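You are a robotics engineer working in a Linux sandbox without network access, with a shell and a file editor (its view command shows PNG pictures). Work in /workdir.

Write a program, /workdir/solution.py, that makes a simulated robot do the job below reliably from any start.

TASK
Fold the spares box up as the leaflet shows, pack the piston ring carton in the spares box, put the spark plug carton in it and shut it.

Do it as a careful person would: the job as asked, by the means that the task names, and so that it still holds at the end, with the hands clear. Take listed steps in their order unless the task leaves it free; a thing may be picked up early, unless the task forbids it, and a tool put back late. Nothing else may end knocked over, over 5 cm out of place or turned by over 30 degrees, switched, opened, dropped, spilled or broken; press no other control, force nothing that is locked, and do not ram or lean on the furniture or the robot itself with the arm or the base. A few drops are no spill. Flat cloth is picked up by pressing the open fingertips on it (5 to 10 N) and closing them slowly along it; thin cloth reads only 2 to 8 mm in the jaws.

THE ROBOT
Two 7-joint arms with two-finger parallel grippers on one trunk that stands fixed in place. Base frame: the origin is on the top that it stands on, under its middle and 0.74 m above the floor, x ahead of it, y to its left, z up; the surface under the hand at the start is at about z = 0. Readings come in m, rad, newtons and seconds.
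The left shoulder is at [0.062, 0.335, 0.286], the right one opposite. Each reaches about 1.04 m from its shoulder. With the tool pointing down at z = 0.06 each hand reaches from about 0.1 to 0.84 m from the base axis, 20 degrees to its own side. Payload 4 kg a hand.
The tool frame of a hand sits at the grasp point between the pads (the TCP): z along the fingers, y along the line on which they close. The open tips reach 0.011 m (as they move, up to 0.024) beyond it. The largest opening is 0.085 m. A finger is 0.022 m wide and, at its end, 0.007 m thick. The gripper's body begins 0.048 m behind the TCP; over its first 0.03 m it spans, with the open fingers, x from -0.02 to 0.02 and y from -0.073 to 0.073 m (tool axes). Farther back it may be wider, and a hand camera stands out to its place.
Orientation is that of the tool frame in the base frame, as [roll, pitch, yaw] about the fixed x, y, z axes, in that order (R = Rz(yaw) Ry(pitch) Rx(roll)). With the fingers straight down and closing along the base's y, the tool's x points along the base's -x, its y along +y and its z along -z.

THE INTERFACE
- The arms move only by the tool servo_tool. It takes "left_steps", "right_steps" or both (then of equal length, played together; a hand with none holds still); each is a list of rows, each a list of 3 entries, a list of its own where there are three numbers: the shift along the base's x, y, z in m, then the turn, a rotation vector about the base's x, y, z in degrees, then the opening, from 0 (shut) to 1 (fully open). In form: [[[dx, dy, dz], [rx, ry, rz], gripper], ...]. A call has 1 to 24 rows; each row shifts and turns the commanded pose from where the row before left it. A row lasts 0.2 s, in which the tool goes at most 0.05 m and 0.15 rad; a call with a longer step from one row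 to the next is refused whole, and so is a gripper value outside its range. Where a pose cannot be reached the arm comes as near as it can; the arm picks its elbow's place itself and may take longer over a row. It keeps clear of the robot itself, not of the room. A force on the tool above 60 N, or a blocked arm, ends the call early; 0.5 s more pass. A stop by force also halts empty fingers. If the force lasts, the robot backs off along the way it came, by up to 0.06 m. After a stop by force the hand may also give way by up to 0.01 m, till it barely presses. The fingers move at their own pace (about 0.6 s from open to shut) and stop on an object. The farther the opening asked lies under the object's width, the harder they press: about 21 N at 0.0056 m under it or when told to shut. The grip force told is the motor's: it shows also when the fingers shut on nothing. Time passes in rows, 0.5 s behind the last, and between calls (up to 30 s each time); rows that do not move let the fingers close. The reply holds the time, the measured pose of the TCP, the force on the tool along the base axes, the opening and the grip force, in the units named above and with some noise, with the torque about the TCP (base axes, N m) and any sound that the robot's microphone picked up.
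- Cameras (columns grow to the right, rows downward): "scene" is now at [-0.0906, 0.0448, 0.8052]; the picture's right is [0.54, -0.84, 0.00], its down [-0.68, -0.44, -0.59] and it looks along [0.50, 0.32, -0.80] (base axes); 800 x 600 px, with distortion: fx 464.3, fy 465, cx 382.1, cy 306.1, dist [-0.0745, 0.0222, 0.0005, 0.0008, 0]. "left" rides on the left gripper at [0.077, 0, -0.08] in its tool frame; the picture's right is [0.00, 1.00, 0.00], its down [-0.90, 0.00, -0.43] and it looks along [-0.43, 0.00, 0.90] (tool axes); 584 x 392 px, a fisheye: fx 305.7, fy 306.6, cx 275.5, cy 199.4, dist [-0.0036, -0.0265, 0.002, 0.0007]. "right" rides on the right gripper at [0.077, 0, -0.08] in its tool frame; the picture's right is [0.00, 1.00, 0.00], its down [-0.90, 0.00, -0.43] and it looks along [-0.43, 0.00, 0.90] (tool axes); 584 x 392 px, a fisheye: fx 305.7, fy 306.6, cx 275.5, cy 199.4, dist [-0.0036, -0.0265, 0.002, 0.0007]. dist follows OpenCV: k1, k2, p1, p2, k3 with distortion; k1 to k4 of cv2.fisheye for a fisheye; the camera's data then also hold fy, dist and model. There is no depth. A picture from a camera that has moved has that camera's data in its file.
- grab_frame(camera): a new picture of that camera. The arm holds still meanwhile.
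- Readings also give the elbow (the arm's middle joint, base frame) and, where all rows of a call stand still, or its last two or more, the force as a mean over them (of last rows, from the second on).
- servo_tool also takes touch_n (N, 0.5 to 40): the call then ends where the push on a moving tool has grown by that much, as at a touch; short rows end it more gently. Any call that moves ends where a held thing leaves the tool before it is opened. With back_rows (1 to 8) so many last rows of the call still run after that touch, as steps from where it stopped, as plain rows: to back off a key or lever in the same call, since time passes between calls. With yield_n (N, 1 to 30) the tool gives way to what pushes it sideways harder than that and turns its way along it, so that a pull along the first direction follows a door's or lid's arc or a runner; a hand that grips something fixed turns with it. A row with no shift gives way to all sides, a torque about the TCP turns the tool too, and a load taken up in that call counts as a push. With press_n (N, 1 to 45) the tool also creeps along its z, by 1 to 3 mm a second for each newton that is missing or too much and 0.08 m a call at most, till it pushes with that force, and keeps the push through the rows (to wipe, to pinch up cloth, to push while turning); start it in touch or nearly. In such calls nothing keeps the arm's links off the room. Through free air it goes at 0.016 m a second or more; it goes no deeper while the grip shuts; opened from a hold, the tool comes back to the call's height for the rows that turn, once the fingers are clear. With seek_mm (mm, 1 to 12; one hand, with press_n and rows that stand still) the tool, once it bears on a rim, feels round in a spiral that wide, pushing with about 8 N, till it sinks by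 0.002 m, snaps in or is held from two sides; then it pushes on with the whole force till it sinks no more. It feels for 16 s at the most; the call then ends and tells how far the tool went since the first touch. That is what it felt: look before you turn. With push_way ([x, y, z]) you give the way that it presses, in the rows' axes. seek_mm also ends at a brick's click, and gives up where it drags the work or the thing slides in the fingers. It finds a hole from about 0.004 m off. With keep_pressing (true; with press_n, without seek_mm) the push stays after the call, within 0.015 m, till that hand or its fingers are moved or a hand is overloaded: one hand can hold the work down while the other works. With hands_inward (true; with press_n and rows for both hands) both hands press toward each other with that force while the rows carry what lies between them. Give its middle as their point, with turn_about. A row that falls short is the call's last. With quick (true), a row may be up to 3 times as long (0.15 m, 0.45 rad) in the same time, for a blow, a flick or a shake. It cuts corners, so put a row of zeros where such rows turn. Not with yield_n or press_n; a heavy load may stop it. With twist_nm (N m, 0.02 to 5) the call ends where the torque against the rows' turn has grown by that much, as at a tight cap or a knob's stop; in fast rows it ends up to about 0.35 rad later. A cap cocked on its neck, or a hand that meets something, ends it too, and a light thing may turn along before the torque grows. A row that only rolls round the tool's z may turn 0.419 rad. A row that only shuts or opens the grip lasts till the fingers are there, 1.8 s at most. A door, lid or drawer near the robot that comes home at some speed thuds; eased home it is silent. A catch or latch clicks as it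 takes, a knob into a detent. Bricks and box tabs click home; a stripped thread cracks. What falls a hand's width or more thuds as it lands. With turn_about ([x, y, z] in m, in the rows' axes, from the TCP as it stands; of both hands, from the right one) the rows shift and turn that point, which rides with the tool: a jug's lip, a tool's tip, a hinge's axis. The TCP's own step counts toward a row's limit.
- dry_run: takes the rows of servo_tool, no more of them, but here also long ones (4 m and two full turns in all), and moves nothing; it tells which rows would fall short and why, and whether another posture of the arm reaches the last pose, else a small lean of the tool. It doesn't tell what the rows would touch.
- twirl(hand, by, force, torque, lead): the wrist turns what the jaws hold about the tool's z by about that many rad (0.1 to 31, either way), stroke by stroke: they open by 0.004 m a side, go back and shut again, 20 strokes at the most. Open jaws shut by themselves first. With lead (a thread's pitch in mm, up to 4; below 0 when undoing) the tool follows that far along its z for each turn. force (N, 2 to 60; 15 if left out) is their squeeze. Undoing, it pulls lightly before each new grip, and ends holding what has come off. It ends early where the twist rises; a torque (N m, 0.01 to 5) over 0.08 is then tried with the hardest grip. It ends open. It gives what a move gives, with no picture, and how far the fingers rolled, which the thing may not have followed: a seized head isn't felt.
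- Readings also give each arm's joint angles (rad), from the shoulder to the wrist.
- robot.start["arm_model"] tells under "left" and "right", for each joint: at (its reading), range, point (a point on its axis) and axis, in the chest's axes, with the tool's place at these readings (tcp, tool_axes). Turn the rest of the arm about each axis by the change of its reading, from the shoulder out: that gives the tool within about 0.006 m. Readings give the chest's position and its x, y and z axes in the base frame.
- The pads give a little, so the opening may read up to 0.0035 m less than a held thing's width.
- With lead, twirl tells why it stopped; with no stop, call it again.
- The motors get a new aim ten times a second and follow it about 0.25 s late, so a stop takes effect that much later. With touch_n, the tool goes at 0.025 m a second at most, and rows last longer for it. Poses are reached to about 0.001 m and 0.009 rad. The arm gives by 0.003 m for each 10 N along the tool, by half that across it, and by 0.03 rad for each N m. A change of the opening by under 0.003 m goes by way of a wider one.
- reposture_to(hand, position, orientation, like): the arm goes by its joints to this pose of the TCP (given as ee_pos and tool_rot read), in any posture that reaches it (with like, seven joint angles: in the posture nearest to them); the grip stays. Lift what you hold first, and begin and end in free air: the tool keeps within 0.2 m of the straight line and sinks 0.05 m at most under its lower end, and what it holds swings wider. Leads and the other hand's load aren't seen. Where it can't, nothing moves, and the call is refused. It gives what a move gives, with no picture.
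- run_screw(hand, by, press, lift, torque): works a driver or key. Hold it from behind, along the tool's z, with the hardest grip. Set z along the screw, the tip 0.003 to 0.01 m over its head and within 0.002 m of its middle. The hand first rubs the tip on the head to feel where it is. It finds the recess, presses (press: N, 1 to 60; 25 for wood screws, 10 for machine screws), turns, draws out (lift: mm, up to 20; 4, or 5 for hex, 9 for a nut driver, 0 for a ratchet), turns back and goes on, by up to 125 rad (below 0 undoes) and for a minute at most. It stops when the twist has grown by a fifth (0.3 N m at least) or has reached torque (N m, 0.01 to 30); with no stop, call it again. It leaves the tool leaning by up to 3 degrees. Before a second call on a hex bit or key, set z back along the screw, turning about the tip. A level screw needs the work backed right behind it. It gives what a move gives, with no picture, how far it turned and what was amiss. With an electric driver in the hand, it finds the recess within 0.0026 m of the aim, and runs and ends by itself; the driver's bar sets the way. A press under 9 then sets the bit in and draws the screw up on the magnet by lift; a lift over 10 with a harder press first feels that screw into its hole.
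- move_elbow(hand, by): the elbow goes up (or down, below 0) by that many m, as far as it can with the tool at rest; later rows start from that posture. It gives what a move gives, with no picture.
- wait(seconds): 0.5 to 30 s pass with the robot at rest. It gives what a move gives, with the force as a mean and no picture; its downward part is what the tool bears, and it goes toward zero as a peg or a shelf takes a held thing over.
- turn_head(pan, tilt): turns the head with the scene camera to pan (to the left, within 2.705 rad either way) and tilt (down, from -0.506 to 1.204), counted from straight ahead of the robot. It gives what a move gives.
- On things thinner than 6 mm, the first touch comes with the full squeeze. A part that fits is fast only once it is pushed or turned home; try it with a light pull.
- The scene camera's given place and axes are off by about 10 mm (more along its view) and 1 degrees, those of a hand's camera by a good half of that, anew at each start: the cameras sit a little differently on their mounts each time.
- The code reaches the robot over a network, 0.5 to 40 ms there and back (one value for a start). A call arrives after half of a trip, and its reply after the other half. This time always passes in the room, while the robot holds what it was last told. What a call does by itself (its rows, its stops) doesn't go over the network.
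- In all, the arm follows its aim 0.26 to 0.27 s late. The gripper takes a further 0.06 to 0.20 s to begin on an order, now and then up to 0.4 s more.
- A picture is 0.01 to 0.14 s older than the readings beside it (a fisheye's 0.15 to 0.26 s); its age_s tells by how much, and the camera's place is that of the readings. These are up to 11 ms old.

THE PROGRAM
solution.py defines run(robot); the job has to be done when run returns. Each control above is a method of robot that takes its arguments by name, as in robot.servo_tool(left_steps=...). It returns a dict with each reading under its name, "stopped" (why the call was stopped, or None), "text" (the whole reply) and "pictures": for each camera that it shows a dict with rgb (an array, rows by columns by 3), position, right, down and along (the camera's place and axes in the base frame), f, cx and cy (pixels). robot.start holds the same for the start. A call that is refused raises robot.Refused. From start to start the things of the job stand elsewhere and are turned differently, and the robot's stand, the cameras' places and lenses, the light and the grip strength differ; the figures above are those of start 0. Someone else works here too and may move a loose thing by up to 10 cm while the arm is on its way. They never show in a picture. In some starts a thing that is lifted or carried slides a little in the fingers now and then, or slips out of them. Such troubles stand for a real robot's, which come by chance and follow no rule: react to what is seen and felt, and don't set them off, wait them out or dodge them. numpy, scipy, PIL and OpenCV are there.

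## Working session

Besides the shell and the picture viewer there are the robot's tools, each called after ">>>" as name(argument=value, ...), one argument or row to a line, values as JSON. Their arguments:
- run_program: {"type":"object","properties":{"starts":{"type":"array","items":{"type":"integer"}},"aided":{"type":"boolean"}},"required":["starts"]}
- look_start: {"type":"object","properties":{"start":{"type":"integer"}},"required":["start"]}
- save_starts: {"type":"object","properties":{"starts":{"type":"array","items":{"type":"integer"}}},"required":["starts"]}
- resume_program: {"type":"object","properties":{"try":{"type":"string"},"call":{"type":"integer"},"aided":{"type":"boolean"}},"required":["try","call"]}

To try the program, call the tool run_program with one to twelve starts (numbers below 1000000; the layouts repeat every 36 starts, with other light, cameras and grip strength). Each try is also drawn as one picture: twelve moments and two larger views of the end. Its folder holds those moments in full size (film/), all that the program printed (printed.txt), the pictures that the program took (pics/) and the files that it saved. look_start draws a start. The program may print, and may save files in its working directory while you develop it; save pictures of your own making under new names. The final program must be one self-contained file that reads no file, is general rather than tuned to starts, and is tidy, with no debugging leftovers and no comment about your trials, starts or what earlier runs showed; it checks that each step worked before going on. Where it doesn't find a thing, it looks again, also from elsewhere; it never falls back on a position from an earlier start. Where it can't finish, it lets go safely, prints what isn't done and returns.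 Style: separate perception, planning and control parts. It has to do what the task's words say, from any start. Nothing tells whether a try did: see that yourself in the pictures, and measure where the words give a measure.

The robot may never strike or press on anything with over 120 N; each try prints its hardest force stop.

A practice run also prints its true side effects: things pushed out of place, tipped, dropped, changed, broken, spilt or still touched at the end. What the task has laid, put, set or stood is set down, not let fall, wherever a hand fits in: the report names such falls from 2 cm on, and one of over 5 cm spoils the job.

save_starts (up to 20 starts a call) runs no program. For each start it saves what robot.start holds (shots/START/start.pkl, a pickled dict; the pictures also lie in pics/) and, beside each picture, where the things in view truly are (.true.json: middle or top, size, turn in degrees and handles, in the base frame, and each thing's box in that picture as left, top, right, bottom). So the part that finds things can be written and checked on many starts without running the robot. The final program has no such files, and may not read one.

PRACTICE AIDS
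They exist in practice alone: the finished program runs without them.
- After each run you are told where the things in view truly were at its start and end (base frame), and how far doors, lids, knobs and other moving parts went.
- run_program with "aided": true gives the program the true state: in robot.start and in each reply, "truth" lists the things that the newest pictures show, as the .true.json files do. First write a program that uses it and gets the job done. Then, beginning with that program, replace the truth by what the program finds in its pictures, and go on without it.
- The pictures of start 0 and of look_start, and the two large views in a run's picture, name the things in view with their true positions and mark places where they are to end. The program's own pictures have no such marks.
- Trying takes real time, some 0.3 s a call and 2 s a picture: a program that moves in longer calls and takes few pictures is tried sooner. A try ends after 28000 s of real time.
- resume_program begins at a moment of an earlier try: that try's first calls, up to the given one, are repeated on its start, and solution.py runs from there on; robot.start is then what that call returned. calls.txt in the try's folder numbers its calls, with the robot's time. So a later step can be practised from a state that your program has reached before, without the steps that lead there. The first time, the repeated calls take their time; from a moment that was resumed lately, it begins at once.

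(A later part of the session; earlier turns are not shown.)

>>> run_program(
  starts=[3,22,1,5,6,7,10,11,12,13,14,16],
  aided=true,
)

```text
start 3: the program ran to its end; ended at 736 s after 319 calls; force stops 0; side effects: none; picture: runs/069_start3/film.png
truly, at the start (base frame, m): spares box middle [0.261, 0.509, 0.002], turned 44.0 degrees; piston ring carton middle [0.518, 0.384, 0.009], turned 108.0 degrees; spares box inside top [0.26, 0.511, 0.003], turned 44.0 degrees; spark plug carton middle [0.619, 0.249, 0.011], turned -9.0 degrees; box leaflet middle [0.232, 0.059, 0.133], turned 137.0 degrees; sweet wrapper middle [0.514, 0.076, 0.0], its own corners [[0.527, 0.094, 0.0], [0.492, 0.075, 0.0], [0.5, 0.059, 0.0], [0.535, 0.078, 0.0]], 100% lying open; pebble middle [0.52, 0.099, 0.002], turned -175.0 degrees; spares box right front ear middle [0.41, 0.516, 0.002], turned to -0.0 degrees (shut 90.0, open 0.0); spares box right side middle [0.343, 0.587, 0.002], turned to -0.0 degrees (shut 90.0, open 0.0); spares box right back ear middle [0.276, 0.657, 0.002], turned to 0.0 degrees (shut 90.0, open 0.0); spares box front wall middle [0.328, 0.439, 0.002], turned to -0.0 degrees (shut 90.0, open 0.0); spares box wall top middle [0.348, 0.418, 0.002], turned to -0.0 degrees (shut 90.0, open 0.0); spares box inner wall middle [0.368, 0.397, 0.002], turned to -0.0 degrees (shut 90.0, open 0.0); spares box back wall middle [0.194, 0.58, 0.002], turned to -0.0 degrees (shut 90.0, open 0.0); spares box right lid wing middle [0.202, 0.719, 0.002], turned to 0.0 degrees (shut 90.0, open 0.0); spares box left front ear middle [0.247, 0.362, 0.002], turned to -0.0 degrees (shut 90.0, open 0.0)
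truly, at the end (base frame, m): spares box inside top [0.514, 0.224, 0.003], turned 45.0 degrees; spares box back wall middle [0.464, 0.274, 0.027], turned to 87.5 degrees (shut 90.0, open 0.0); sweet wrapper middle [0.514, 0.076, 0.0], its own corners [[0.527, 0.094, 0.0], [0.492, 0.075, 0.0], [0.5, 0.059, 0.0], [0.535, 0.078, 0.0]], 100% lying open; spares box lid middle [0.51, 0.228, 0.053], turned to 92.3 degrees (shut 90.0, open 0.0); pebble middle [0.52, 0.099, 0.002], turned -175.0 degrees; spares box wall top middle [0.564, 0.175, 0.053], turned to 81.0 degrees (shut 90.0, open 0.0); spares box left lid wing middle [0.454, 0.168, 0.034], turned to 90.0 degrees (shut 90.0, open 0.0); spares box front wall middle [0.566, 0.172, 0.027], turned to 89.5 degrees (shut 90.0, open 0.0); spares box left side middle [0.454, 0.162, 0.027], turned to 89.2 degrees (shut 90.0, open 0.0); spares box inner wall middle [0.561, 0.177, 0.028], turned to 98.1 degrees (shut 90.0, open 0.0); spares box lid flap middle [0.558, 0.18, 0.032], turned to 87.4 degrees (shut 90.0, open 0.0); spares box right side middle [0.576, 0.284, 0.027], turned to 89.4 degrees (shut 90.0, open 0.0); fallen leaf middle [0.785, 0.106, 0.002], turned 18.0 degrees; clean cotton waste middle [0.846, -0.155, 0.016]; box leaflet middle [0.232, 0.059, 0.133], turned 137.0 degrees; wash pan middle [0.75, -0.311, 0.051], turned 135.0 degrees
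truly, parts that move: spares box right front ear turns from 90 (shut) to 0 (open) degrees: -0 at the start, -27.1 to 169.7 on the way, 89.6 at the end; spares box right side turns from 90 (shut) to 0 (open) degrees: -0 at the start, -0 to 145.9 on the way, 89.4 at the end; spares box right back ear turns from 90 (shut) to 0 (open) degrees: 0 at the start, -27 to 165.1 on the way, 89.4 at the end; spares box front wall turns from 90 (shut) to 0 (open) degrees: -0 at the start, -0 to 90.6 on the way, 89.5 at the end; spares box wall top turns from 90 (shut) to 0 (open) degrees: -0 at the start, -0 to 97.7 on the way, 81 at the end; spares box inner wall turns from 90 (shut) to 0 (open) degrees: -0 at the start, -0.3 to 109.1 on the way, 98.1 at the end; spares box back wall turns from 90 (shut) to 0 (open) degrees: -0 at the start, -0.3 to 90.5 on the way, 87.5 at the end; spares box right lid wing turns from 90 (shut) to 0 (open) degrees: 0 at the start, 0 to 151.5 on the way, 89.1 at the end

start 22: the program ran to its end; ended at 777 s after 350 calls; force stops 0; side effects: none; picture: runs/069_start22/film.png
truly, at the start (base frame, m): spares box middle [0.327, 0.364, 0.002], turned 31.0 degrees; piston ring carton middle [0.451, 0.102, 0.009], turned 69.0 degrees; spares box inside top [0.326, 0.365, 0.003], turned 31.0 degrees; spark plug carton middle [0.545, 0.046, 0.011], turned 9.0 degrees; bottle cap middle [0.587, -0.615, 0.194], turned 135.0 degrees; solvent bottle middle [0.587, -0.615, 0.099], turned 135.0 degrees; spares box right back ear middle [0.373, 0.504, 0.002], turned to 0.0 degrees (shut 90.0, open 0.0); spares box right lid wing middle [0.315, 0.581, 0.002], turned to 0.0 degrees (shut 90.0, open 0.0); spares box right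 side middle [0.423, 0.421, 0.002], turned to -0.0 degrees (shut 90.0, open 0.0); wash pan middle [0.75, -0.453, 0.051], turned 135.0 degrees; spares box back wall middle [0.277, 0.447, 0.002], turned to -0.0 degrees (shut 90.0, open 0.0); spares box lid middle [0.23, 0.526, 0.002], turned to -0.0 degrees (shut 90.0, open 0.0); spares box right front ear middle [0.473, 0.338, 0.002], turned to -0.0 degrees (shut 90.0, open 0.0); spares box lid flap middle [0.185, 0.601, 0.002], turned to 0.0 degrees (shut 90.0, open 0.0); spares box front wall middle [0.377, 0.28, 0.002], turned to -0.0 degrees (shut 90.0, open 0.0); spares box left lid wing middle [0.141, 0.477, 0.002], turned to 0.0 degrees (shut 90.0, open 0.0)
truly, at the end (base frame, m): spares box inside top [0.514, 0.224, 0.003], turned 45.0 degrees; pebble middle [0.52, -0.042, 0.002], turned -175.0 degrees; sweet wrapper middle [0.514, -0.065, 0.0], its own corners [[0.527, -0.048, 0.0], [0.492, -0.067, 0.0], [0.5, -0.082, 0.0], [0.535, -0.064, 0.0]], 100% lying open; spares box back wall middle [0.464, 0.274, 0.027], turned to 87.5 degrees (shut 90.0, open 0.0); spares box lid middle [0.51, 0.228, 0.053], turned to 92.1 degrees (shut 90.0, open 0.0); spares box wall top middle [0.564, 0.174, 0.053], turned to 80.9 degrees (shut 90.0, open 0.0); fallen leaf middle [0.785, -0.036, 0.002], turned 18.0 degrees; spares box left lid wing middle [0.455, 0.168, 0.034], turned to 91.0 degrees (shut 90.0, open 0.0); spares box front wall middle [0.566, 0.172, 0.027], turned to 89.5 degrees (shut 90.0, open 0.0); spares box inner wall middle [0.561, 0.177, 0.028], turned to 98.2 degrees (shut 90.0, open 0.0); spares box lid flap middle [0.558, 0.18, 0.032], turned to 87.6 degrees (shut 90.0, open 0.0); spares box left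 side middle [0.454, 0.161, 0.027], turned to 89.2 degrees (shut 90.0, open 0.0); fallen leaf middle [0.768, 0.073, 0.002], turned 100.0 degrees; spares box right side middle [0.577, 0.284, 0.027], turned to 89.6 degrees (shut 90.0, open 0.0); box leaflet middle [0.237, 0.03, 0.133], turned 140.0 degrees; clean cotton waste middle [0.846, -0.296, 0.016]
truly, parts that move: spares box right back ear turns from 90 (shut) to 0 (open) degrees: 0 at the start, -24.8 to 167.6 on the way, 89.4 at the end; spares box right lid wing turns from 90 (shut) to 0 (open) degrees: 0 at the start, 0 to 152 on the way, 89.4 at the end; spares box right side turns from 90 (shut) to 0 (open) degrees: -0 at the start, -0 to 145.1 on the way, 89.6 at the end; spares box back wall turns from 90 (shut) to 0 (open) degrees: -0 at the start, -0.2 to 90.5 on the way, 87.5 at the end; spares box lid turns from 90 (shut) to 0 (open) degrees: -0 at the start, -1.8 to 92.1 on the way, 92.1 at the end; spares box right front ear turns from 90 (shut) to 0 (open) degrees: -0 at the start, -24.8 to 167.3 on the way, 89.6 at the end; spares box lid flap turns from 90 (shut) to 0 (open) degrees: 0 at the start, 0 to 106.1 on the way, 87.6 at the end; spares box front wall turns from 90 (shut) to 0 (open) degrees: -0 at the start, -0.1 to 90.6 on the way, 89.5 at the end

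start 1: the program ran to its end; ended at 730 s after 321 calls; force stops 0; side effects: none; picture: runs/069_start1/film.png
truly, at the start (base frame, m): spares box middle [0.357, 0.349, 0.002], turned 25.0 degrees; piston ring carton middle [0.646, 0.186, 0.009], turned -125.0 degrees; spares box inside top [0.356, 0.35, 0.003], turned 25.0 degrees; spark plug carton middle [0.504, 0.167, 0.011], turned -115.0 degrees; box leaflet middle [0.219, 0.036, 0.133], turned 139.0 degrees; spares box inner wall middle [0.421, 0.208, 0.002], turned to -0.0 degrees (shut 90.0, open 0.0); pebble middle [0.52, -0.042, 0.002], turned -175.0 degrees; spares box wall top middle [0.409, 0.234, 0.002], turned to -0.0 degrees (shut 90.0, open 0.0); spares box right lid wing middle [0.369, 0.566, 0.002], turned to 0.0 degrees (shut 90.0, open 0.0); sweet wrapper middle [0.514, -0.065, 0.0], its own corners [[0.527, -0.048, 0.0], [0.492, -0.067, 0.0], [0.5, -0.082, 0.0], [0.535, -0.064, 0.0]], 100% lying open; spares box front wall middle [0.397, 0.26, 0.002], turned to -0.0 degrees (shut 90.0, open 0.0); spares box left front ear middle [0.296, 0.214, 0.002], turned to -0.0 degrees (shut 90.0, open 0.0); spares box right back ear middle [0.419, 0.483, 0.002], turned to 0.0 degrees (shut 90.0, open 0.0); spares box lid middle [0.278, 0.521, 0.002], turned to -0.0 degrees (shut 90.0, open 0.0); spares box right front ear middle [0.499, 0.307, 0.002], turned to -0.0 degrees (shut 90.0, open 0.0); spares box lid flap middle [0.242, 0.601, 0.002], turned to 0.0 degrees (shut 90.0, open 0.0)
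truly, at the end (base frame, m): spares box inside top [0.513, 0.223, 0.003], turned 44.0 degrees; pebble middle [0.52, -0.042, 0.002], turned -175.0 degrees; sweet wrapper middle [0.514, -0.065, 0.0], its own corners [[0.527, -0.048, 0.0], [0.492, -0.067, 0.0], [0.5, -0.082, 0.0], [0.535, -0.064, 0.0]], 100% lying open; spares box back wall middle [0.464, 0.274, 0.027], turned to 87.6 degrees (shut 90.0, open 0.0); spares box lid middle [0.51, 0.227, 0.052], turned to 93.0 degrees (shut 90.0, open 0.0); spares box wall top middle [0.563, 0.173, 0.053], turned to 81.2 degrees (shut 90.0, open 0.0); fallen leaf middle [0.785, -0.036, 0.002], turned 18.0 degrees; spares box left lid wing middle [0.453, 0.167, 0.033], turned to 90.6 degrees (shut 90.0, open 0.0); spares box front wall middle [0.565, 0.17, 0.027], turned to 89.5 degrees (shut 90.0, open 0.0); spares box left side middle [0.453, 0.161, 0.027], turned to 89.7 degrees (shut 90.0, open 0.0); spares box inner wall middle [0.56, 0.175, 0.028], turned to 97.9 degrees (shut 90.0, open 0.0); spares box right lid wing middle [0.57, 0.282, 0.033], turned to 89.8 degrees (shut 90.0, open 0.0); spares box lid flap middle [0.557, 0.179, 0.03], turned to 86.7 degrees (shut 90.0, open 0.0); fallen leaf middle [0.768, 0.073, 0.002], turned 100.0 degrees; spares box right side middle [0.577, 0.282, 0.027], turned to 89.4 degrees (shut 90.0, open 0.0); spares box right front ear middle [0.604, 0.213, 0.027], turned to 89.6 degrees (shut 90.0, open 0.0)
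truly, parts that move: spares box inner wall turns from 90 (shut) to 0 (open) degrees: -0 at the start, -0.2 to 108.4 on the way, 97.9 at the end; spares box wall top turns from 90 (shut) to 0 (open) degrees: -0 at the start, -0 to 96.9 on the way, 81.2 at the end; spares box right lid wing turns from 90 (shut) to 0 (open) degrees: 0 at the start, 0 to 155 on the way, 89.8 at the end; spares box front wall turns from 90 (shut) to 0 (open) degrees: -0 at the start, -0 to 90.7 on the way, 89.5 at the end; spares box left front ear turns from 90 (shut) to 0 (open) degrees: -0 at the start, -27.9 to 167.5 on the way, 89.6 at the end; spares box right back ear turns from 90 (shut) to 0 (open) degrees: 0 at the start, -24.7 to 165.9 on the way, 89.4 at the end; spares box lid turns from 90 (shut) to 0 (open) degrees: -0 at the start, -0.4 to 93 on the way, 93 at the end; spares box right front ear turns from 90 (shut) to 0 (open) degrees: -0 at the start, -24.8 to 167.7 on the way, 89.6 at the end

start 5: the program ran to its end; ended at 700 s after 306 calls; force stops 0; side effects: none; picture: runs/069_start5/film.png
truly, at the start (base frame, m): spares box middle [0.356, 0.316, 0.002], turned 39.0 degrees; piston ring carton middle [0.62, 0.001, 0.009], turned 28.0 degrees; spares box inside top [0.355, 0.318, 0.003], turned 39.0 degrees; spark plug carton middle [0.623, 0.193, 0.011], turned -118.0 degrees; box leaflet middle [0.223, 0.061, 0.133], turned 143.0 degrees; spares box right back ear middle [0.383, 0.462, 0.002], turned to 0.0 degrees (shut 90.0, open 0.0); spares box right lid wing middle [0.315, 0.53, 0.002], turned to 0.0 degrees (shut 90.0, open 0.0); spares box right side middle [0.443, 0.386, 0.002], turned to -0.0 degrees (shut 90.0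, open 0.0); spares box left front ear middle [0.329, 0.17, 0.002], turned to -0.0 degrees (shut 90.0, open 0.0); pebble middle [0.52, -0.042, 0.002], turned -175.0 degrees; sweet wrapper middle [0.514, -0.065, 0.0], its own corners [[0.527, -0.048, 0.0], [0.492, -0.067, 0.0], [0.5, -0.082, 0.0], [0.535, -0.064, 0.0]], 100% lying open; spares box inner wall middle [0.452, 0.196, 0.002], turned to -0.0 degrees (shut 90.0, open 0.0); spares box back wall middle [0.295, 0.392, 0.002], turned to -0.0 degrees (shut 90.0, open 0.0); spares box lid middle [0.238, 0.464, 0.002], turned to 0.0 degrees (shut 90.0, open 0.0); spares box wall top middle [0.434, 0.218, 0.002], turned to -0.0 degrees (shut 90.0, open 0.0); spares box front wall middle [0.416, 0.24, 0.002], turned to -0.0 degrees (shut 90.0, open 0.0)
truly, at the end (base frame, m): spares box middle [0.515, 0.225, 0.002], turned 45.0 degrees; pebble middle [0.52, -0.042, 0.002], turned -175.0 degrees; sweet wrapper middle [0.514, -0.065, 0.0], its own corners [[0.527, -0.048, 0.0], [0.492, -0.067, 0.0], [0.5, -0.082, 0.0], [0.535, -0.064, 0.0]], 100% lying open; spares box back wall middle [0.464, 0.277, 0.027], turned to 87.5 degrees (shut 90.0, open 0.0); spares box lid middle [0.51, 0.23, 0.053], turned to 92.1 degrees (shut 90.0, open 0.0); spares box left back ear middle [0.426, 0.233, 0.027], turned to 89.6 degrees (shut 90.0, open 0.0); spares box wall top middle [0.564, 0.176, 0.053], turned to 81.3 degrees (shut 90.0, open 0.0); fallen leaf middle [0.785, -0.036, 0.002], turned 18.0 degrees; spares box left lid wing middle [0.455, 0.171, 0.034], turned to 91.7 degrees (shut 90.0, open 0.0); spares box front wall middle [0.566, 0.174, 0.027], turned to 89.5 degrees (shut 90.0, open 0.0); spares box left side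 middle [0.454, 0.164, 0.027], turned to 89.2 degrees (shut 90.0, open 0.0); spares box right lid wing middle [0.571, 0.286, 0.034], turned to 90.2 degrees (shut 90.0, open 0.0); spares box inner wall middle [0.561, 0.179, 0.028], turned to 97.8 degrees (shut 90.0, open 0.0); spares box lid flap middle [0.558, 0.182, 0.032], turned to 87.5 degrees (shut 90.0, open 0.0); fallen leaf middle [0.768, 0.073, 0.002], turned 100.0 degrees; spares box right side middle [0.577, 0.286, 0.027], turned to 89.7 degrees (shut 90.0, open 0.0)
truly, parts that move: spares box right back ear turns from 90 (shut) to 0 (open) degrees: 0 at the start, -22.1 to 164.8 on the way, 89.4 at the end; spares box right lid wing turns from 90 (shut) to 0 (open) degrees: 0 at the start, 0 to 153.9 on the way, 90.2 at the end; spares box right side turns from 90 (shut) to 0 (open) degrees: -0 at the start, -0 to 144.1 on the way, 89.7 at the end; spares box left front ear turns from 90 (shut) to 0 (open) degrees: -0 at the start, -23 to 166.3 on the way, 89.6 at the end; spares box inner wall turns from 90 (shut) to 0 (open) degrees: -0 at the start, -0.3 to 108.9 on the way, 97.8 at the end; spares box back wall turns from 90 (shut) to 0 (open) degrees: -0 at the start, -0.1 to 90.5 on the way, 87.5 at the end; spares box lid turns from 90 (shut) to 0 (open) degrees: 0 at the start, -0.4 to 92.1 on the way, 92.1 at the end; spares box wall top turns from 90 (shut) to 0 (open) degrees: -0 at the start, -0 to 97.6 on the way, 81.3 at the end

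start 6: the program ran to its end; ended at 691 s after 299 calls; force stops 0; side effects: none; picture: runs/069_start6/film.png
truly, at the start (base frame, m): spares box middle [0.374, 0.335, 0.002], turned 32.0 degrees; piston ring carton middle [0.608, 0.21, 0.009], turned -104.0 degrees; spares box inside top [0.373, 0.337, 0.003], turned 32.0 degrees; spark plug carton middle [0.576, 0.074, 0.011], turned -136.0 degrees; bottle cap middle [0.587, -0.615, 0.194], turned 135.0 degrees; solvent bottle middle [0.587, -0.615, 0.099], turned 135.0 degrees; spares box right back ear middle [0.418, 0.477, 0.002], turned to 0.0 degrees (shut 90.0, open 0.0); spares box right lid wing middle [0.358, 0.552, 0.002], turned to 0.0 degrees (shut 90.0, open 0.0); spares box right side middle [0.469, 0.395, 0.002], turned to -0.0 degrees (shut 90.0, open 0.0); wash pan middle [0.75, -0.453, 0.051], turned 135.0 degrees; spares box lid middle [0.274, 0.496, 0.002], turned to -0.0 degrees (shut 90.0, open 0.0); spares box back wall middle [0.322, 0.418, 0.002], turned to -0.0 degrees (shut 90.0, open 0.0); spares box lid flap middle [0.227, 0.57, 0.002], turned to 0.0 degrees (shut 90.0, open 0.0); spares box right front ear middle [0.521, 0.312, 0.002], turned to -0.0 degrees (shut 90.0, open 0.0); spares box left lid wing middle [0.186, 0.445, 0.002], turned to 0.0 degrees (shut 90.0, open 0.0); spares box front wall middle [0.426, 0.253, 0.002], turned to -0.0 degrees (shut 90.0, open 0.0)
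truly, at the end (base frame, m): spares box inside top [0.512, 0.229, 0.003], turned 45.0 degrees; pebble middle [0.52, -0.042, 0.002], turned -175.0 degrees; sweet wrapper middle [0.514, -0.065, 0.0], its own corners [[0.527, -0.048, 0.0], [0.492, -0.067, 0.0], [0.5, -0.082, 0.0], [0.535, -0.064, 0.0]], 100% lying open; spares box back wall middle [0.462, 0.279, 0.027], turned to 87.5 degrees (shut 90.0, open 0.0); spares box lid middle [0.509, 0.233, 0.052], turned to 92.7 degrees (shut 90.0, open 0.0); spares box wall top middle [0.562, 0.18, 0.053], turned to 81.2 degrees (shut 90.0, open 0.0); fallen leaf middle [0.785, -0.036, 0.002], turned 18.0 degrees; spares box left lid wing middle [0.453, 0.172, 0.033], turned to 90.5 degrees (shut 90.0, open 0.0); spares box front wall middle [0.565, 0.177, 0.027], turned to 89.5 degrees (shut 90.0, open 0.0); spares box left side middle [0.453, 0.166, 0.027], turned to 89.3 degrees (shut 90.0, open 0.0); spares box right lid wing middle [0.569, 0.289, 0.033], turned to 88.2 degrees (shut 90.0, open 0.0); spares box inner wall middle [0.56, 0.182, 0.028], turned to 97.9 degrees (shut 90.0, open 0.0); fallen leaf middle [0.768, 0.073, 0.002], turned 100.0 degrees; spares box lid flap middle [0.556, 0.185, 0.031], turned to 87.0 degrees (shut 90.0, open 0.0); spares box right side middle [0.575, 0.289, 0.027], turned to 89.3 degrees (shut 90.0, open 0.0); spares box right front ear middle [0.603, 0.221, 0.027], turned to 89.6 degrees (shut 90.0, open 0.0)
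truly, parts that move: spares box right back ear turns from 90 (shut) to 0 (open) degrees: 0 at the start, -26.4 to 169 on the way, 89.4 at the end; spares box right lid wing turns from 90 (shut) to 0 (open) degrees: 0 at the start, 0 to 150.2 on the way, 88.2 at the end; spares box right side turns from 90 (shut) to 0 (open) degrees: -0 at the start, -0 to 145.6 on the way, 89.3 at the end; spares box lid turns from 90 (shut) to 0 (open) degrees: -0 at the start, -1.2 to 92.7 on the way, 92.7 at the end; spares box back wall turns from 90 (shut) to 0 (open) degrees: -0 at the start, -0.2 to 90.5 on the way, 87.5 at the end; spares box lid flap turns from 90 (shut) to 0 (open) degrees: 0 at the start, 0 to 106.9 on the way, 87 at the end; spares box right front ear turns from 90 (shut) to 0 (open) degrees: -0 at the start, -26.4 to 166.9 on the way, 89.6 at the end; spares box left lid wing turns from 90 (shut) to 0 (open) degrees: 0 at the start, 0 to 154.5 on the way, 90.5 at the end

start 7: the program ran to its end; ended at 879 s after 388 calls; force stops 0; side effects: none; picture: runs/069_start7/film.png
truly, at the start (base frame, m): spares box middle [0.32, 0.411, 0.002], turned 19.0 degrees; piston ring carton middle [0.583, 0.316, 0.009], turned 39.0 degrees; spares box inside top [0.32, 0.413, 0.003], turned 19.0 degrees; spark plug carton middle [0.537, 0.208, 0.011], turned -105.0 degrees; box leaflet middle [0.203, 0.075, 0.133], turned 125.0 degrees; spares box right side middle [0.427, 0.447, 0.002], turned to -0.0 degrees (shut 90.0, open 0.0); spares box right back ear middle [0.396, 0.539, 0.002], turned to 0.0 degrees (shut 90.0, open 0.0); spares box back wall middle [0.289, 0.504, 0.002], turned to -0.0 degrees (shut 90.0, open 0.0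); spares box right front ear middle [0.458, 0.355, 0.002], turned to -0.0 degrees (shut 90.0, open 0.0); spares box right lid wing middle [0.355, 0.626, 0.002], turned to 0.0 degrees (shut 90.0, open 0.0); pebble middle [0.52, 0.029, 0.002], turned -175.0 degrees; sweet wrapper middle [0.514, 0.006, 0.0], its own corners [[0.527, 0.023, 0.0], [0.492, 0.004, 0.0], [0.5, -0.012, 0.0], [0.535, 0.007, 0.0]], 100% lying open; spares box front wall middle [0.351, 0.319, 0.002], turned to -0.0 degrees (shut 90.0, open 0.0); spares box lid middle [0.26, 0.591, 0.002], turned to 0.0 degrees (shut 90.0, open 0.0); spares box wall top middle [0.36, 0.292, 0.002], turned to -0.0 degrees (shut 90.0, open 0.0); spares box left side middle [0.214, 0.376, 0.002], turned to -0.0 degrees (shut 90.0, open 0.0)
truly, at the end (base frame, m): spares box middle [0.516, 0.222, 0.002], turned 44.0 degrees; sweet wrapper middle [0.514, 0.006, 0.0], its own corners [[0.527, 0.023, 0.0], [0.492, 0.004, 0.0], [0.5, -0.012, 0.0], [0.535, 0.007, 0.0]], 100% lying open; pebble middle [0.52, 0.029, 0.002], turned -175.0 degrees; spares box back wall middle [0.465, 0.275, 0.027], turned to 87.4 degrees (shut 90.0, open 0.0); spares box lid middle [0.511, 0.228, 0.054], turned to 91.5 degrees (shut 90.0, open 0.0); spares box left back ear middle [0.426, 0.231, 0.027], turned to 89.5 degrees (shut 90.0, open 0.0); spares box wall top middle [0.563, 0.173, 0.053], turned to 80.9 degrees (shut 90.0, open 0.0); spares box left lid wing middle [0.454, 0.168, 0.035], turned to 91.1 degrees (shut 90.0, open 0.0); spares box front wall middle [0.566, 0.171, 0.027], turned to 89.5 degrees (shut 90.0, open 0.0); spares box inner wall middle [0.561, 0.176, 0.028], turned to 98.2 degrees (shut 90.0, open 0.0);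 spares box lid flap middle [0.557, 0.179, 0.034], turned to 88.1 degrees (shut 90.0, open 0.0); spares box left side middle [0.453, 0.162, 0.027], turned to 89.2 degrees (shut 90.0, open 0.0); spares box right lid wing middle [0.572, 0.282, 0.035], turned to 89.7 degrees (shut 90.0, open 0.0); fallen leaf middle [0.785, 0.035, 0.002], turned 18.0 degrees; spares box right side middle [0.578, 0.283, 0.027], turned to 90.0 degrees (shut 90.0, open 0.0); fallen leaf middle [0.768, 0.144, 0.002], turned 100.0 degrees
truly, parts that move: spares box right side turns from 90 (shut) to 0 (open) degrees: -0 at the start, -0 to 144.1 on the way, 90 at the end; spares box right back ear turns from 90 (shut) to 0 (open) degrees: 0 at the start, -22.1 to 167.1 on the way, 89.5 at the end; spares box back wall turns from 90 (shut) to 0 (open) degrees: -0 at the start, -0.2 to 90.5 on the way, 87.4 at the end; spares box right front ear turns from 90 (shut) to 0 (open) degrees: -0 at the start, -22.1 to 164.8 on the way, 89.6 at the end; spares box right lid wing turns from 90 (shut) to 0 (open) degrees: 0 at the start, 0 to 151.2 on the way, 89.7 at the end; spares box front wall turns from 90 (shut) to 0 (open) degrees: -0 at the start, -0 to 90.7 on the way, 89.5 at the end; spares box lid turns from 90 (shut) to 0 (open) degrees: 0 at the start, -0.4 to 91.5 on the way, 91.5 at the end; spares box wall top turns from 90 (shut) to 0 (open) degrees: -0 at the start, -0.5 to 97.8 on the way, 80.9 at the end

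start 10: the program ran to its end; ended at 740 s after 326 calls; force stops 0; side effects: none; picture: runs/069_start10/film.png
truly, at the start (base frame, m): spares box middle [0.38, 0.341, 0.002], turned 33.0 degrees; piston ring carton middle [0.579, 0.265, 0.009], turned 12.0 degrees; spares box inside top [0.379, 0.342, 0.003], turned 33.0 degrees; spark plug carton middle [0.516, 0.059, 0.011], turned -25.0 degrees; box leaflet middle [0.228, 0.025, 0.133], turned 131.0 degrees; spares box right lid wing middle [0.361, 0.557, 0.002], turned to 0.0 degrees (shut 90.0, open 0.0); spares box right back ear middle [0.422, 0.483, 0.002], turned to 0.0 degrees (shut 90.0, open 0.0); spares box lid middle [0.278, 0.5, 0.002], turned to -0.0 degrees (shut 90.0, open 0.0); spares box back wall middle [0.327, 0.423, 0.002], turned to -0.0 degrees (shut 90.0, open 0.0); spares box lid flap middle [0.23, 0.574, 0.002], turned to 0.0 degrees (shut 90.0, open 0.0); sweet wrapper middle [0.514, -0.065, 0.0], its own corners [[0.527, -0.048, 0.0], [0.492, -0.067, 0.0], [0.5, -0.082, 0.0], [0.535, -0.064, 0.0]], 100% lying open; spares box right side middle [0.474, 0.401, 0.002], turned to -0.0 degrees (shut 90.0, open 0.0); spares box left front ear middle [0.338, 0.198, 0.002], turned to -0.0 degrees (shut 90.0, open 0.0); spares box left lid wing middle [0.191, 0.448, 0.002], turned to 0.0 degrees (shut 90.0, open 0.0); spares box left back ear middle [0.233, 0.362, 0.002], turned to 0.0 degrees (shut 90.0, open 0.0); spares box inner wall middle [0.463, 0.211, 0.002], turned to -0.0 degrees (shut 90.0, open 0.0)
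truly, at the end (base frame, m): spares box middle [0.516, 0.219, 0.002], turned 45.0 degrees; spares box inside top [0.515, 0.22, 0.003], turned 45.0 degrees; pebble middle [0.52, -0.042, 0.002], turned -175.0 degrees; sweet wrapper middle [0.514, -0.065, 0.0], its own corners [[0.527, -0.048, 0.0], [0.492, -0.067, 0.0], [0.5, -0.082, 0.0], [0.535, -0.064, 0.0]], 100% lying open; spares box back wall middle [0.465, 0.27, 0.027], turned to 87.5 degrees (shut 90.0, open 0.0); spares box left back ear middle [0.427, 0.226, 0.027], turned to 89.4 degrees (shut 90.0, open 0.0); spares box lid middle [0.511, 0.224, 0.053], turned to 92.0 degrees (shut 90.0, open 0.0); spares box wall top middle [0.565, 0.17, 0.053], turned to 81.2 degrees (shut 90.0, open 0.0); fallen leaf middle [0.785, -0.036, 0.002], turned 18.0 degrees; spares box front wall middle [0.567, 0.168, 0.027], turned to 89.5 degrees (shut 90.0, open 0.0); spares box left lid wing middle [0.456, 0.164, 0.034], turned to 91.2 degrees (shut 90.0, open 0.0); spares box inner wall middle [0.562, 0.173, 0.028], turned to 97.9 degrees (shut 90.0, open 0.0); spares box lid flap middle [0.559, 0.176, 0.033], turned to 87.6 degrees (shut 90.0, open 0.0); spares box left side middle [0.455, 0.157, 0.027], turned to 89.6 degrees (shut 90.0, open 0.0); spares box right lid wing middle [0.572, 0.28, 0.034], turned to 89.1 degrees (shut 90.0, open 0.0); fallen leaf middle [0.768, 0.073, 0.002], turned 100.0 degrees
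truly, parts that move: spares box right lid wing turns from 90 (shut) to 0 (open) degrees: 0 at the start, 0 to 151.5 on the way, 89.1 at the end; spares box right back ear turns from 90 (shut) to 0 (open) degrees: 0 at the start, -25 to 165.8 on the way, 89.4 at the end; spares box lid turns from 90 (shut) to 0 (open) degrees: -0 at the start, -0.5 to 92 on the way, 92 at the end; spares box back wall turns from 90 (shut) to 0 (open) degrees: -0 at the start, -0.1 to 90.5 on the way, 87.5 at the end; spares box lid flap turns from 90 (shut) to 0 (open) degrees: 0 at the start, 0 to 108.9 on the way, 87.6 at the end; spares box right side turns from 90 (shut) to 0 (open) degrees: -0 at the start, -0 to 145.2 on the way, 89.4 at the end; spares box left front ear turns from 90 (shut) to 0 (open) degrees: -0 at the start, -24.9 to 165.8 on the way, 89.6 at the end; spares box left lid wing turns from 90 (shut) to 0 (open) degrees: 0 at the start, 0 to 155.2 on the way, 91.2 at the end

start 11: the program ran to its end; ended at 760 s after 333 calls; force stops 0; side effects: none; picture: runs/069_start11/film.png
truly, at the start (base frame, m): spares box middle [0.341, 0.308, 0.002], turned 45.0 degrees; piston ring carton middle [0.548, 0.176, 0.009], turned -33.0 degrees; spares box inside top [0.34, 0.309, 0.003], turned 45.0 degrees; spark plug carton middle [0.621, 0.118, 0.011], turned 23.0 degrees; bottle cap middle [0.587, -0.615, 0.194], turned 135.0 degrees; solvent bottle middle [0.587, -0.615, 0.099], turned 135.0 degrees; spares box right side middle [0.421, 0.387, 0.002], turned to -0.0 degrees (shut 90.0, open 0.0); spares box right back ear middle [0.353, 0.456, 0.002], turned to 0.0 degrees (shut 90.0, open 0.0); wash pan middle [0.75, -0.453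, 0.051], turned 135.0 degrees; spares box right front ear middle [0.489, 0.317, 0.002], turned to -0.0 degrees (shut 90.0, open 0.0); spares box right lid wing middle [0.279, 0.516, 0.002], turned to 0.0 degrees (shut 90.0, open 0.0); spares box back wall middle [0.273, 0.377, 0.002], turned to -0.0 degrees (shut 90.0, open 0.0); spares box front wall middle [0.409, 0.239, 0.002], turned to -0.0 degrees (shut 90.0, open 0.0); spares box lid middle [0.209, 0.443, 0.002], turned to 0.0 degrees (shut 90.0, open 0.0); spares box wall top middle [0.43, 0.218, 0.002], turned to -0.0 degrees (shut 90.0, open 0.0); spares box inner wall middle [0.45, 0.198, 0.002], turned to -0.0 degrees (shut 90.0, open 0.0)
truly, at the end (base frame, m): spares box middle [0.514, 0.222, 0.002], turned 44.0 degrees; pebble middle [0.52, -0.042, 0.002], turned -175.0 degrees; sweet wrapper middle [0.514, -0.065, 0.0], its own corners [[0.527, -0.048, 0.0], [0.492, -0.067, 0.0], [0.5, -0.082, 0.0], [0.535, -0.064, 0.0]], 100% lying open; spares box back wall middle [0.463, 0.274, 0.027], turned to 87.4 degrees (shut 90.0, open 0.0); spares box lid middle [0.508, 0.227, 0.054], turned to 91.4 degrees (shut 90.0, open 0.0); spares box left back ear middle [0.424, 0.23, 0.027], turned to 89.5 degrees (shut 90.0, open 0.0); spares box wall top middle [0.562, 0.173, 0.053], turned to 80.9 degrees (shut 90.0, open 0.0); fallen leaf middle [0.785, -0.036, 0.002], turned 18.0 degrees; spares box left lid wing middle [0.453, 0.168, 0.035], turned to 90.8 degrees (shut 90.0, open 0.0); spares box front wall middle [0.564, 0.171, 0.027], turned to 89.5 degrees (shut 90.0, open 0.0); spares box inner wall middle [0.559, 0.176, 0.028], turned to 98.2 degrees (shut 90.0, open 0.0); spares box lid flap middle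 [0.556, 0.179, 0.034], turned to 88.2 degrees (shut 90.0, open 0.0); spares box right lid wing middle [0.57, 0.283, 0.035], turned to 88.3 degrees (shut 90.0, open 0.0); spares box left side middle [0.452, 0.161, 0.027], turned to 89.1 degrees (shut 90.0, open 0.0); fallen leaf middle [0.768, 0.073, 0.002], turned 100.0 degrees; spares box right side middle [0.575, 0.283, 0.027], turned to 90.0 degrees (shut 90.0, open 0.0)
truly, parts that move: spares box right side turns from 90 (shut) to 0 (open) degrees: -0 at the start, -0 to 145.1 on the way, 90 at the end; spares box right back ear turns from 90 (shut) to 0 (open) degrees: 0 at the start, -24.7 to 168.5 on the way, 89.5 at the end; spares box right front ear turns from 90 (shut) to 0 (open) degrees: -0 at the start, -24.7 to 169.6 on the way, 89.6 at the end; spares box right lid wing turns from 90 (shut) to 0 (open) degrees: 0 at the start, 0 to 150.1 on the way, 88.3 at the end; spares box back wall turns from 90 (shut) to 0 (open) degrees: -0 at the start, -0.1 to 90.5 on the way, 87.4 at the end; spares box front wall turns from 90 (shut) to 0 (open) degrees: -0 at the start, -0 to 90.6 on the way, 89.5 at the end; spares box lid turns from 90 (shut) to 0 (open) degrees: 0 at the start, -0.9 to 91.4 on the way, 91.4 at the end; spares box wall top turns from 90 (shut) to 0 (open) degrees: -0 at the start, -0 to 97.7 on the way, 80.9 at the end

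start 12: the program ran to its end; ended at 730 s after 320 calls; force stops 0; side effects: none; picture: runs/069_start12/film.png
truly, at the start (base frame, m): spares box middle [0.346, 0.395, 0.002], turned 24.0 degrees; piston ring carton middle [0.661, 0.21, 0.009], turned 112.0 degrees; spares box inside top [0.345, 0.397, 0.003], turned 24.0 degrees; spark plug carton middle [0.546, 0.095, 0.011], turned 163.0 degrees; box leaflet middle [0.209, 0.063, 0.133], turned 127.0 degrees; spares box right back ear middle [0.41, 0.529, 0.002], turned to 0.0 degrees (shut 90.0, open 0.0); spares box right side middle [0.449, 0.44, 0.002], turned to -0.0 degrees (shut 90.0, open 0.0); spares box right lid wing middle [0.362, 0.612, 0.002], turned to 0.0 degrees (shut 90.0, open 0.0); sweet wrapper middle [0.514, 0.006, 0.0], its own corners [[0.527, 0.023, 0.0], [0.492, 0.004, 0.0], [0.5, -0.012, 0.0], [0.535, 0.007, 0.0]], 100% lying open; pebble middle [0.52, 0.029, 0.002], turned -175.0 degrees; spares box right front ear middle [0.487, 0.351, 0.002], turned to -0.0 degrees (shut 90.0, open 0.0); spares box back wall middle [0.307, 0.485, 0.002], turned to -0.0 degrees (shut 90.0, open 0.0); spares box lid middle [0.27, 0.569, 0.002], turned to -0.0 degrees (shut 90.0, open 0.0); spares box front wall middle [0.385, 0.306, 0.002], turned to -0.0 degrees (shut 90.0, open 0.0); spares box wall top middle [0.396, 0.28, 0.002], turned to -0.0 degrees (shut 90.0, open 0.0); spares box inner wall middle [0.407, 0.254, 0.002], turned to -0.0 degrees (shut 90.0, open 0.0)
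truly, at the end (base frame, m): spares box inside top [0.516, 0.223, 0.003], turned 45.0 degrees; sweet wrapper middle [0.514, 0.006, 0.0], its own corners [[0.527, 0.023, 0.0], [0.492, 0.004, 0.0], [0.5, -0.012, 0.0], [0.535, 0.007, 0.0]], 100% lying open; pebble middle [0.52, 0.029, 0.002], turned -175.0 degrees; spares box back wall middle [0.466, 0.273, 0.027], turned to 87.5 degrees (shut 90.0, open 0.0); spares box lid middle [0.512, 0.227, 0.052], turned to 92.7 degrees (shut 90.0, open 0.0); spares box wall top middle [0.566, 0.174, 0.053], turned to 80.7 degrees (shut 90.0, open 0.0); spares box left lid wing middle [0.457, 0.167, 0.033], turned to 90.1 degrees (shut 90.0, open 0.0); spares box front wall middle [0.568, 0.171, 0.027], turned to 89.5 degrees (shut 90.0, open 0.0); spares box inner wall middle [0.563, 0.176, 0.028], turned to 98.4 degrees (shut 90.0, open 0.0); spares box left side middle [0.456, 0.16, 0.027], turned to 89.3 degrees (shut 90.0, open 0.0); spares box lid flap middle [0.56, 0.179, 0.031], turned to 87.0 degrees (shut 90.0, open 0.0); spares box right lid wing middle [0.573, 0.283, 0.033], turned to 89.2 degrees (shut 90.0, open 0.0); fallen leaf middle [0.785, 0.035, 0.002], turned 18.0 degrees; spares box right side middle [0.579, 0.283, 0.027], turned to 89.4 degrees (shut 90.0, open 0.0); spares box right front ear middle [0.607, 0.214, 0.027], turned to 89.6 degrees (shut 90.0, open 0.0); fallen leaf middle [0.768, 0.144, 0.002], turned 100.0 degrees
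truly, parts that move: spares box right back ear turns from 90 (shut) to 0 (open) degrees: 0 at the start, -23.7 to 171.8 on the way, 89.4 at the end; spares box right side turns from 90 (shut) to 0 (open) degrees: -0 at the start, -0 to 144.7 on the way, 89.4 at the end; spares box right lid wing turns from 90 (shut) to 0 (open) degrees: 0 at the start, 0 to 151.7 on the way, 89.2 at the end; spares box right front ear turns from 90 (shut) to 0 (open) degrees: -0 at the start, -23.7 to 166 on the way, 89.6 at the end; spares box back wall turns from 90 (shut) to 0 (open) degrees: -0 at the start, -0.4 to 90.5 on the way, 87.5 at the end; spares box lid turns from 90 (shut) to 0 (open) degrees: -0 at the start, -0.5 to 92.7 on the way, 92.7 at the end; spares box front wall turns from 90 (shut) to 0 (open) degrees: -0 at the start, -0 to 90.7 on the way, 89.5 at the end; spares box wall top turns from 90 (shut) to 0 (open) degrees: -0 at the start, -0 to 97.3 on the way, 80.7 at the end

start 13: the program ran to its end; ended at 711 s after 311 calls; force stops 0; side effects: none; picture: runs/069_start13/film.png
truly, at the start (base frame, m): spares box middle [0.346, 0.274, 0.002], turned 49.0 degrees; piston ring carton middle [0.608, 0.089, 0.009], turned -91.0 degrees; spares box inside top [0.344, 0.275, 0.003], turned 49.0 degrees; spark plug carton middle [0.697, 0.143, 0.011], turned 152.0 degrees; bottle cap middle [0.587, -0.615, 0.194], turned 135.0 degrees; solvent bottle middle [0.587, -0.615, 0.099], turned 135.0 degrees; spares box right side middle [0.42, 0.358, 0.002], turned to -0.0 degrees (shut 90.0, open 0.0); spares box right back ear middle [0.347, 0.422, 0.002], turned to 0.0 degrees (shut 90.0, open 0.0); wash pan middle [0.75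, -0.453, 0.051], turned 135.0 degrees; spares box right front ear middle [0.493, 0.293, 0.002], turned to -0.0 degrees (shut 90.0, open 0.0); spares box right lid wing middle [0.269, 0.477, 0.002], turned to 0.0 degrees (shut 90.0, open 0.0); spares box back wall middle [0.273, 0.338, 0.002], turned to -0.0 degrees (shut 90.0, open 0.0); spares box front wall middle [0.419, 0.21, 0.002], turned to -0.0 degrees (shut 90.0, open 0.0); spares box wall top middle [0.44, 0.19, 0.002], turned to -0.0 degrees (shut 90.0, open 0.0); spares box lid middle [0.204, 0.399, 0.002], turned to 0.0 degrees (shut 90.0, open 0.0); spares box inner wall middle [0.461, 0.172, 0.002], turned to -0.0 degrees (shut 90.0, open 0.0)
truly, at the end (base frame, m): spares box middle [0.514, 0.223, 0.002], turned 45.0 degrees; pebble middle [0.52, -0.042, 0.002], turned -175.0 degrees; sweet wrapper middle [0.514, -0.065, 0.0], its own corners [[0.527, -0.048, 0.0], [0.492, -0.067, 0.0], [0.5, -0.082, 0.0], [0.535, -0.064, 0.0]], 100% lying open; spares box back wall middle [0.462, 0.275, 0.027], turned to 87.4 degrees (shut 90.0, open 0.0); spares box lid middle [0.509, 0.228, 0.054], turned to 91.4 degrees (shut 90.0, open 0.0); spares box left back ear middle [0.424, 0.23, 0.027], turned to 89.5 degrees (shut 90.0, open 0.0); spares box wall top middle [0.562, 0.175, 0.053], turned to 80.7 degrees (shut 90.0, open 0.0); spares box left lid wing middle [0.453, 0.168, 0.035], turned to 90.3 degrees (shut 90.0, open 0.0); fallen leaf middle [0.785, -0.036, 0.002], turned 18.0 degrees; spares box front wall middle [0.565, 0.173, 0.027], turned to 89.5 degrees (shut 90.0, open 0.0); spares box left side middle [0.453, 0.162, 0.027], turned to 89.2 degrees (shut 90.0, open 0.0); spares box inner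 wall middle [0.56, 0.178, 0.028], turned to 98.4 degrees (shut 90.0, open 0.0); spares box lid flap middle [0.557, 0.181, 0.034], turned to 88.1 degrees (shut 90.0, open 0.0); fallen leaf middle [0.768, 0.073, 0.002], turned 100.0 degrees; spares box right side middle [0.575, 0.285, 0.027], turned to 89.3 degrees (shut 90.0, open 0.0); spares box right front ear middle [0.603, 0.216, 0.027], turned to 89.6 degrees (shut 90.0, open 0.0)
truly, parts that move: spares box right side turns from 90 (shut) to 0 (open) degrees: -0 at the start, -0 to 144.8 on the way, 89.3 at the end; spares box right back ear turns from 90 (shut) to 0 (open) degrees: 0 at the start, -23.9 to 166.7 on the way, 89.4 at the end; spares box right front ear turns from 90 (shut) to 0 (open) degrees: -0 at the start, -23.9 to 167.6 on the way, 89.6 at the end; spares box right lid wing turns from 90 (shut) to 0 (open) degrees: 0 at the start, 0 to 153.6 on the way, 90.1 at the end; spares box back wall turns from 90 (shut) to 0 (open) degrees: -0 at the start, -0.1 to 90.5 on the way, 87.4 at the end; spares box front wall turns from 90 (shut) to 0 (open) degrees: -0 at the start, -0 to 90.6 on the way, 89.5 at the end; spares box wall top turns from 90 (shut) to 0 (open) degrees: -0 at the start, -0 to 97.6 on the way, 80.7 at the end; spares box lid turns from 90 (shut) to 0 (open) degrees: 0 at the start, -0.5 to 91.4 on the way, 91.4 at the end

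start 14: the program ran to its end; ended at 682 s after 292 calls; force stops 0; side effects: none; picture: runs/069_start14/film.png
truly, at the start (base frame, m): spares box middle [0.421, 0.282, 0.002], turned 48.0 degrees; piston ring carton middle [0.58, 0.014, 0.009], turned 60.0 degrees; spares box inside top [0.42, 0.283, 0.003], turned 48.0 degrees; spark plug carton middle [0.673, 0.068, 0.011], turned 50.0 degrees; spares box right back ear middle [0.424, 0.43, 0.002], turned to 0.0 degrees (shut 90.0, open 0.0); spares box right side middle [0.496, 0.365, 0.002], turned to -0.0 degrees (shut 90.0, open 0.0); spares box back wall middle [0.349, 0.347, 0.002], turned to -0.0 degrees (shut 90.0, open 0.0); spares box right lid wing middle [0.346, 0.486, 0.002], turned to 0.0 degrees (shut 90.0, open 0.0); spares box right front ear middle [0.569, 0.3, 0.002], turned to -0.0 degrees (shut 90.0, open 0.0); bottle cap middle [0.587, -0.615, 0.194], turned 135.0 degrees; spares box lid middle [0.28, 0.408, 0.002], turned to 0.0 degrees (shut 90.0, open 0.0); spares box front wall middle [0.494, 0.217, 0.002], turned to -0.0 degrees (shut 90.0, open 0.0); spares box wall top middle [0.515, 0.197, 0.002], turned to -0.0 degrees (shut 90.0, open 0.0); spares box left back ear middle [0.274, 0.263, 0.002], turned to 0.0 degrees (shut 90.0, open 0.0); spares box left side middle [0.346, 0.198, 0.002], turned to -0.0 degrees (shut 90.0, open 0.0); spares box inner wall middle [0.536, 0.178, 0.002], turned to -0.0 degrees (shut 90.0, open 0.0)
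truly, at the end (base frame, m): spares box inside top [0.514, 0.224, 0.003], turned 45.0 degrees; pebble middle [0.52, -0.042, 0.002], turned -175.0 degrees; sweet wrapper middle [0.514, -0.065, 0.0], its own corners [[0.527, -0.048, 0.0], [0.492, -0.067, 0.0], [0.5, -0.082, 0.0], [0.535, -0.064, 0.0]], 100% lying open; spares box back wall middle [0.463, 0.274, 0.027], turned to 87.5 degrees (shut 90.0, open 0.0); spares box lid middle [0.51, 0.228, 0.053], turned to 92.4 degrees (shut 90.0, open 0.0); spares box wall top middle [0.564, 0.175, 0.053], turned to 80.7 degrees (shut 90.0, open 0.0); fallen leaf middle [0.785, -0.036, 0.002], turned 18.0 degrees; spares box left lid wing middle [0.454, 0.167, 0.033], turned to 89.9 degrees (shut 90.0, open 0.0); spares box front wall middle [0.566, 0.172, 0.027], turned to 89.5 degrees (shut 90.0, open 0.0); spares box inner wall middle [0.561, 0.177, 0.028], turned to 98.4 degrees (shut 90.0, open 0.0); spares box left side middle [0.454, 0.161, 0.027], turned to 89.3 degrees (shut 90.0, open 0.0); spares box lid flap middle [0.558, 0.18, 0.032], turned to 87.3 degrees (shut 90.0, open 0.0); spares box right lid wing middle [0.57, 0.284, 0.033], turned to 88.7 degrees (shut 90.0, open 0.0); fallen leaf middle [0.768, 0.073, 0.002], turned 100.0 degrees; spares box right side middle [0.576, 0.285, 0.027], turned to 89.5 degrees (shut 90.0, open 0.0); box leaflet middle [0.201, 0.045, 0.133], turned 132.0 degrees
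truly, parts that move: spares box right back ear turns from 90 (shut) to 0 (open) degrees: 0 at the start, -20.7 to 169.7 on the way, 89.4 at the end; spares box right side turns from 90 (shut) to 0 (open) degrees: -0 at the start, -0 to 143.6 on the way, 89.5 at the end; spares box back wall turns from 90 (shut) to 0 (open) degrees: -0 at the start, -0.1 to 90.5 on the way, 87.5 at the end; spares box right lid wing turns from 90 (shut) to 0 (open) degrees: 0 at the start, 0 to 150.8 on the way, 88.7 at the end; spares box right front ear turns from 90 (shut) to 0 (open) degrees: -0 at the start, -20.8 to 167.4 on the way, 89.6 at the end; spares box lid turns from 90 (shut) to 0 (open) degrees: 0 at the start, -0.4 to 92.4 on the way, 92.4 at the end; spares box front wall turns from 90 (shut) to 0 (open) degrees: -0 at the start, -0 to 90.7 on the way, 89.5 at the end; spares box wall top turns from 90 (shut) to 0 (open) degrees: -0 at the start, -0 to 97.4 on the way, 80.7 at the end

start 16: the program ran to its end; ended at 697 s after 305 calls; force stops 0; side effects: none; picture: runs/069_start16/film.png
truly, at the start (base frame, m): spares box middle [0.35, 0.321, 0.002], turned 20.0 degrees; piston ring carton middle [0.511, 0.099, 0.009], turned 106.0 degrees; spares box inside top [0.349, 0.323, 0.003], turned 20.0 degrees; spark plug carton middle [0.631, 0.057, 0.011], turned -47.0 degrees; bottle cap middle [0.587, -0.615, 0.194], turned 135.0 degrees; solvent bottle middle [0.587, -0.615, 0.099], turned 135.0 degrees; wash pan middle [0.75, -0.453, 0.051], turned 135.0 degrees; spares box right lid wing middle [0.381, 0.536, 0.002], turned to 0.0 degrees (shut 90.0, open 0.0); spares box right back ear middle [0.423, 0.45, 0.002], turned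 to 0.0 degrees (shut 90.0, open 0.0); spares box lid middle [0.286, 0.5, 0.002], turned to 0.0 degrees (shut 90.0, open 0.0); spares box lid flap middle [0.257, 0.582, 0.002], turned to 0.0 degrees (shut 90.0, open 0.0); spares box back wall middle [0.317, 0.413, 0.002], turned to -0.0 degrees (shut 90.0, open 0.0); spares box right side middle [0.455, 0.359, 0.002], turned to -0.0 degrees (shut 90.0, open 0.0); spares box left lid wing middle [0.19, 0.469, 0.002], turned to 0.0 degrees (shut 90.0, open 0.0); spares box left back ear middle [0.212, 0.375, 0.002], turned to 0.0 degrees (shut 90.0, open 0.0)
truly, at the end (base frame, m): spares box middle [0.514, 0.223, 0.002], turned 45.0 degrees; pebble middle [0.52, -0.042, 0.002], turned -175.0 degrees; sweet wrapper middle [0.514, -0.065, 0.0], its own corners [[0.527, -0.048, 0.0], [0.492, -0.067, 0.0], [0.5, -0.082, 0.0], [0.535, -0.064, 0.0]], 100% lying open; spares box back wall middle [0.463, 0.275, 0.027], turned to 87.5 degrees (shut 90.0, open 0.0); spares box lid middle [0.509, 0.228, 0.053], turned to 92.1 degrees (shut 90.0, open 0.0); spares box left back ear middle [0.425, 0.231, 0.027], turned to 89.4 degrees (shut 90.0, open 0.0); spares box wall top middle [0.563, 0.175, 0.053], turned to 80.9 degrees (shut 90.0, open 0.0); spares box left lid wing middle [0.453, 0.168, 0.034], turned to 90.3 degrees (shut 90.0, open 0.0); fallen leaf middle [0.785, -0.036, 0.002], turned 18.0 degrees; spares box front wall middle [0.565, 0.172, 0.027], turned to 89.5 degrees (shut 90.0, open 0.0); spares box left side middle [0.453, 0.162, 0.027], turned to 89.6 degrees (shut 90.0, open 0.0); spares box inner wall middle [0.56, 0.177, 0.028], turned to 98.2 degrees (shut 90.0, open 0.0); spares box lid flap middle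 [0.557, 0.18, 0.032], turned to 87.5 degrees (shut 90.0, open 0.0); spares box right lid wing middle [0.57, 0.284, 0.034], turned to 88.5 degrees (shut 90.0, open 0.0); fallen leaf middle [0.768, 0.073, 0.002], turned 100.0 degrees; spares box right side middle [0.576, 0.284, 0.027], turned to 89.8 degrees (shut 90.0, open 0.0)
truly, parts that move: spares box right lid wing turns from 90 (shut) to 0 (open) degrees: 0 at the start, 0 to 150.5 on the way, 88.5 at the end; spares box right back ear turns from 90 (shut) to 0 (open) degrees: 0 at the start, -21.7 to 165.2 on the way, 89.5 at the end; spares box lid turns from 90 (shut) to 0 (open) degrees: 0 at the start, -0.7 to 92.1 on the way, 92.1 at the end; spares box lid flap turns from 90 (shut) to 0 (open) degrees: 0 at the start, 0 to 106.7 on the way, 87.5 at the end; spares box back wall turns from 90 (shut) to 0 (open) degrees: -0 at the start, -0.1 to 90.5 on the way, 87.5 at the end; spares box right side turns from 90 (shut) to 0 (open) degrees: -0 at the start, -0 to 144 on the way, 89.8 at the end; spares box left lid wing turns from 90 (shut) to 0 (open) degrees: 0 at the start, 0 to 153.9 on the way, 90.3 at the end; spares box left back ear turns from 90 (shut) to 0 (open) degrees: 0 at the start, -26.3 to 166.7 on the way, 89.4 at the end
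```

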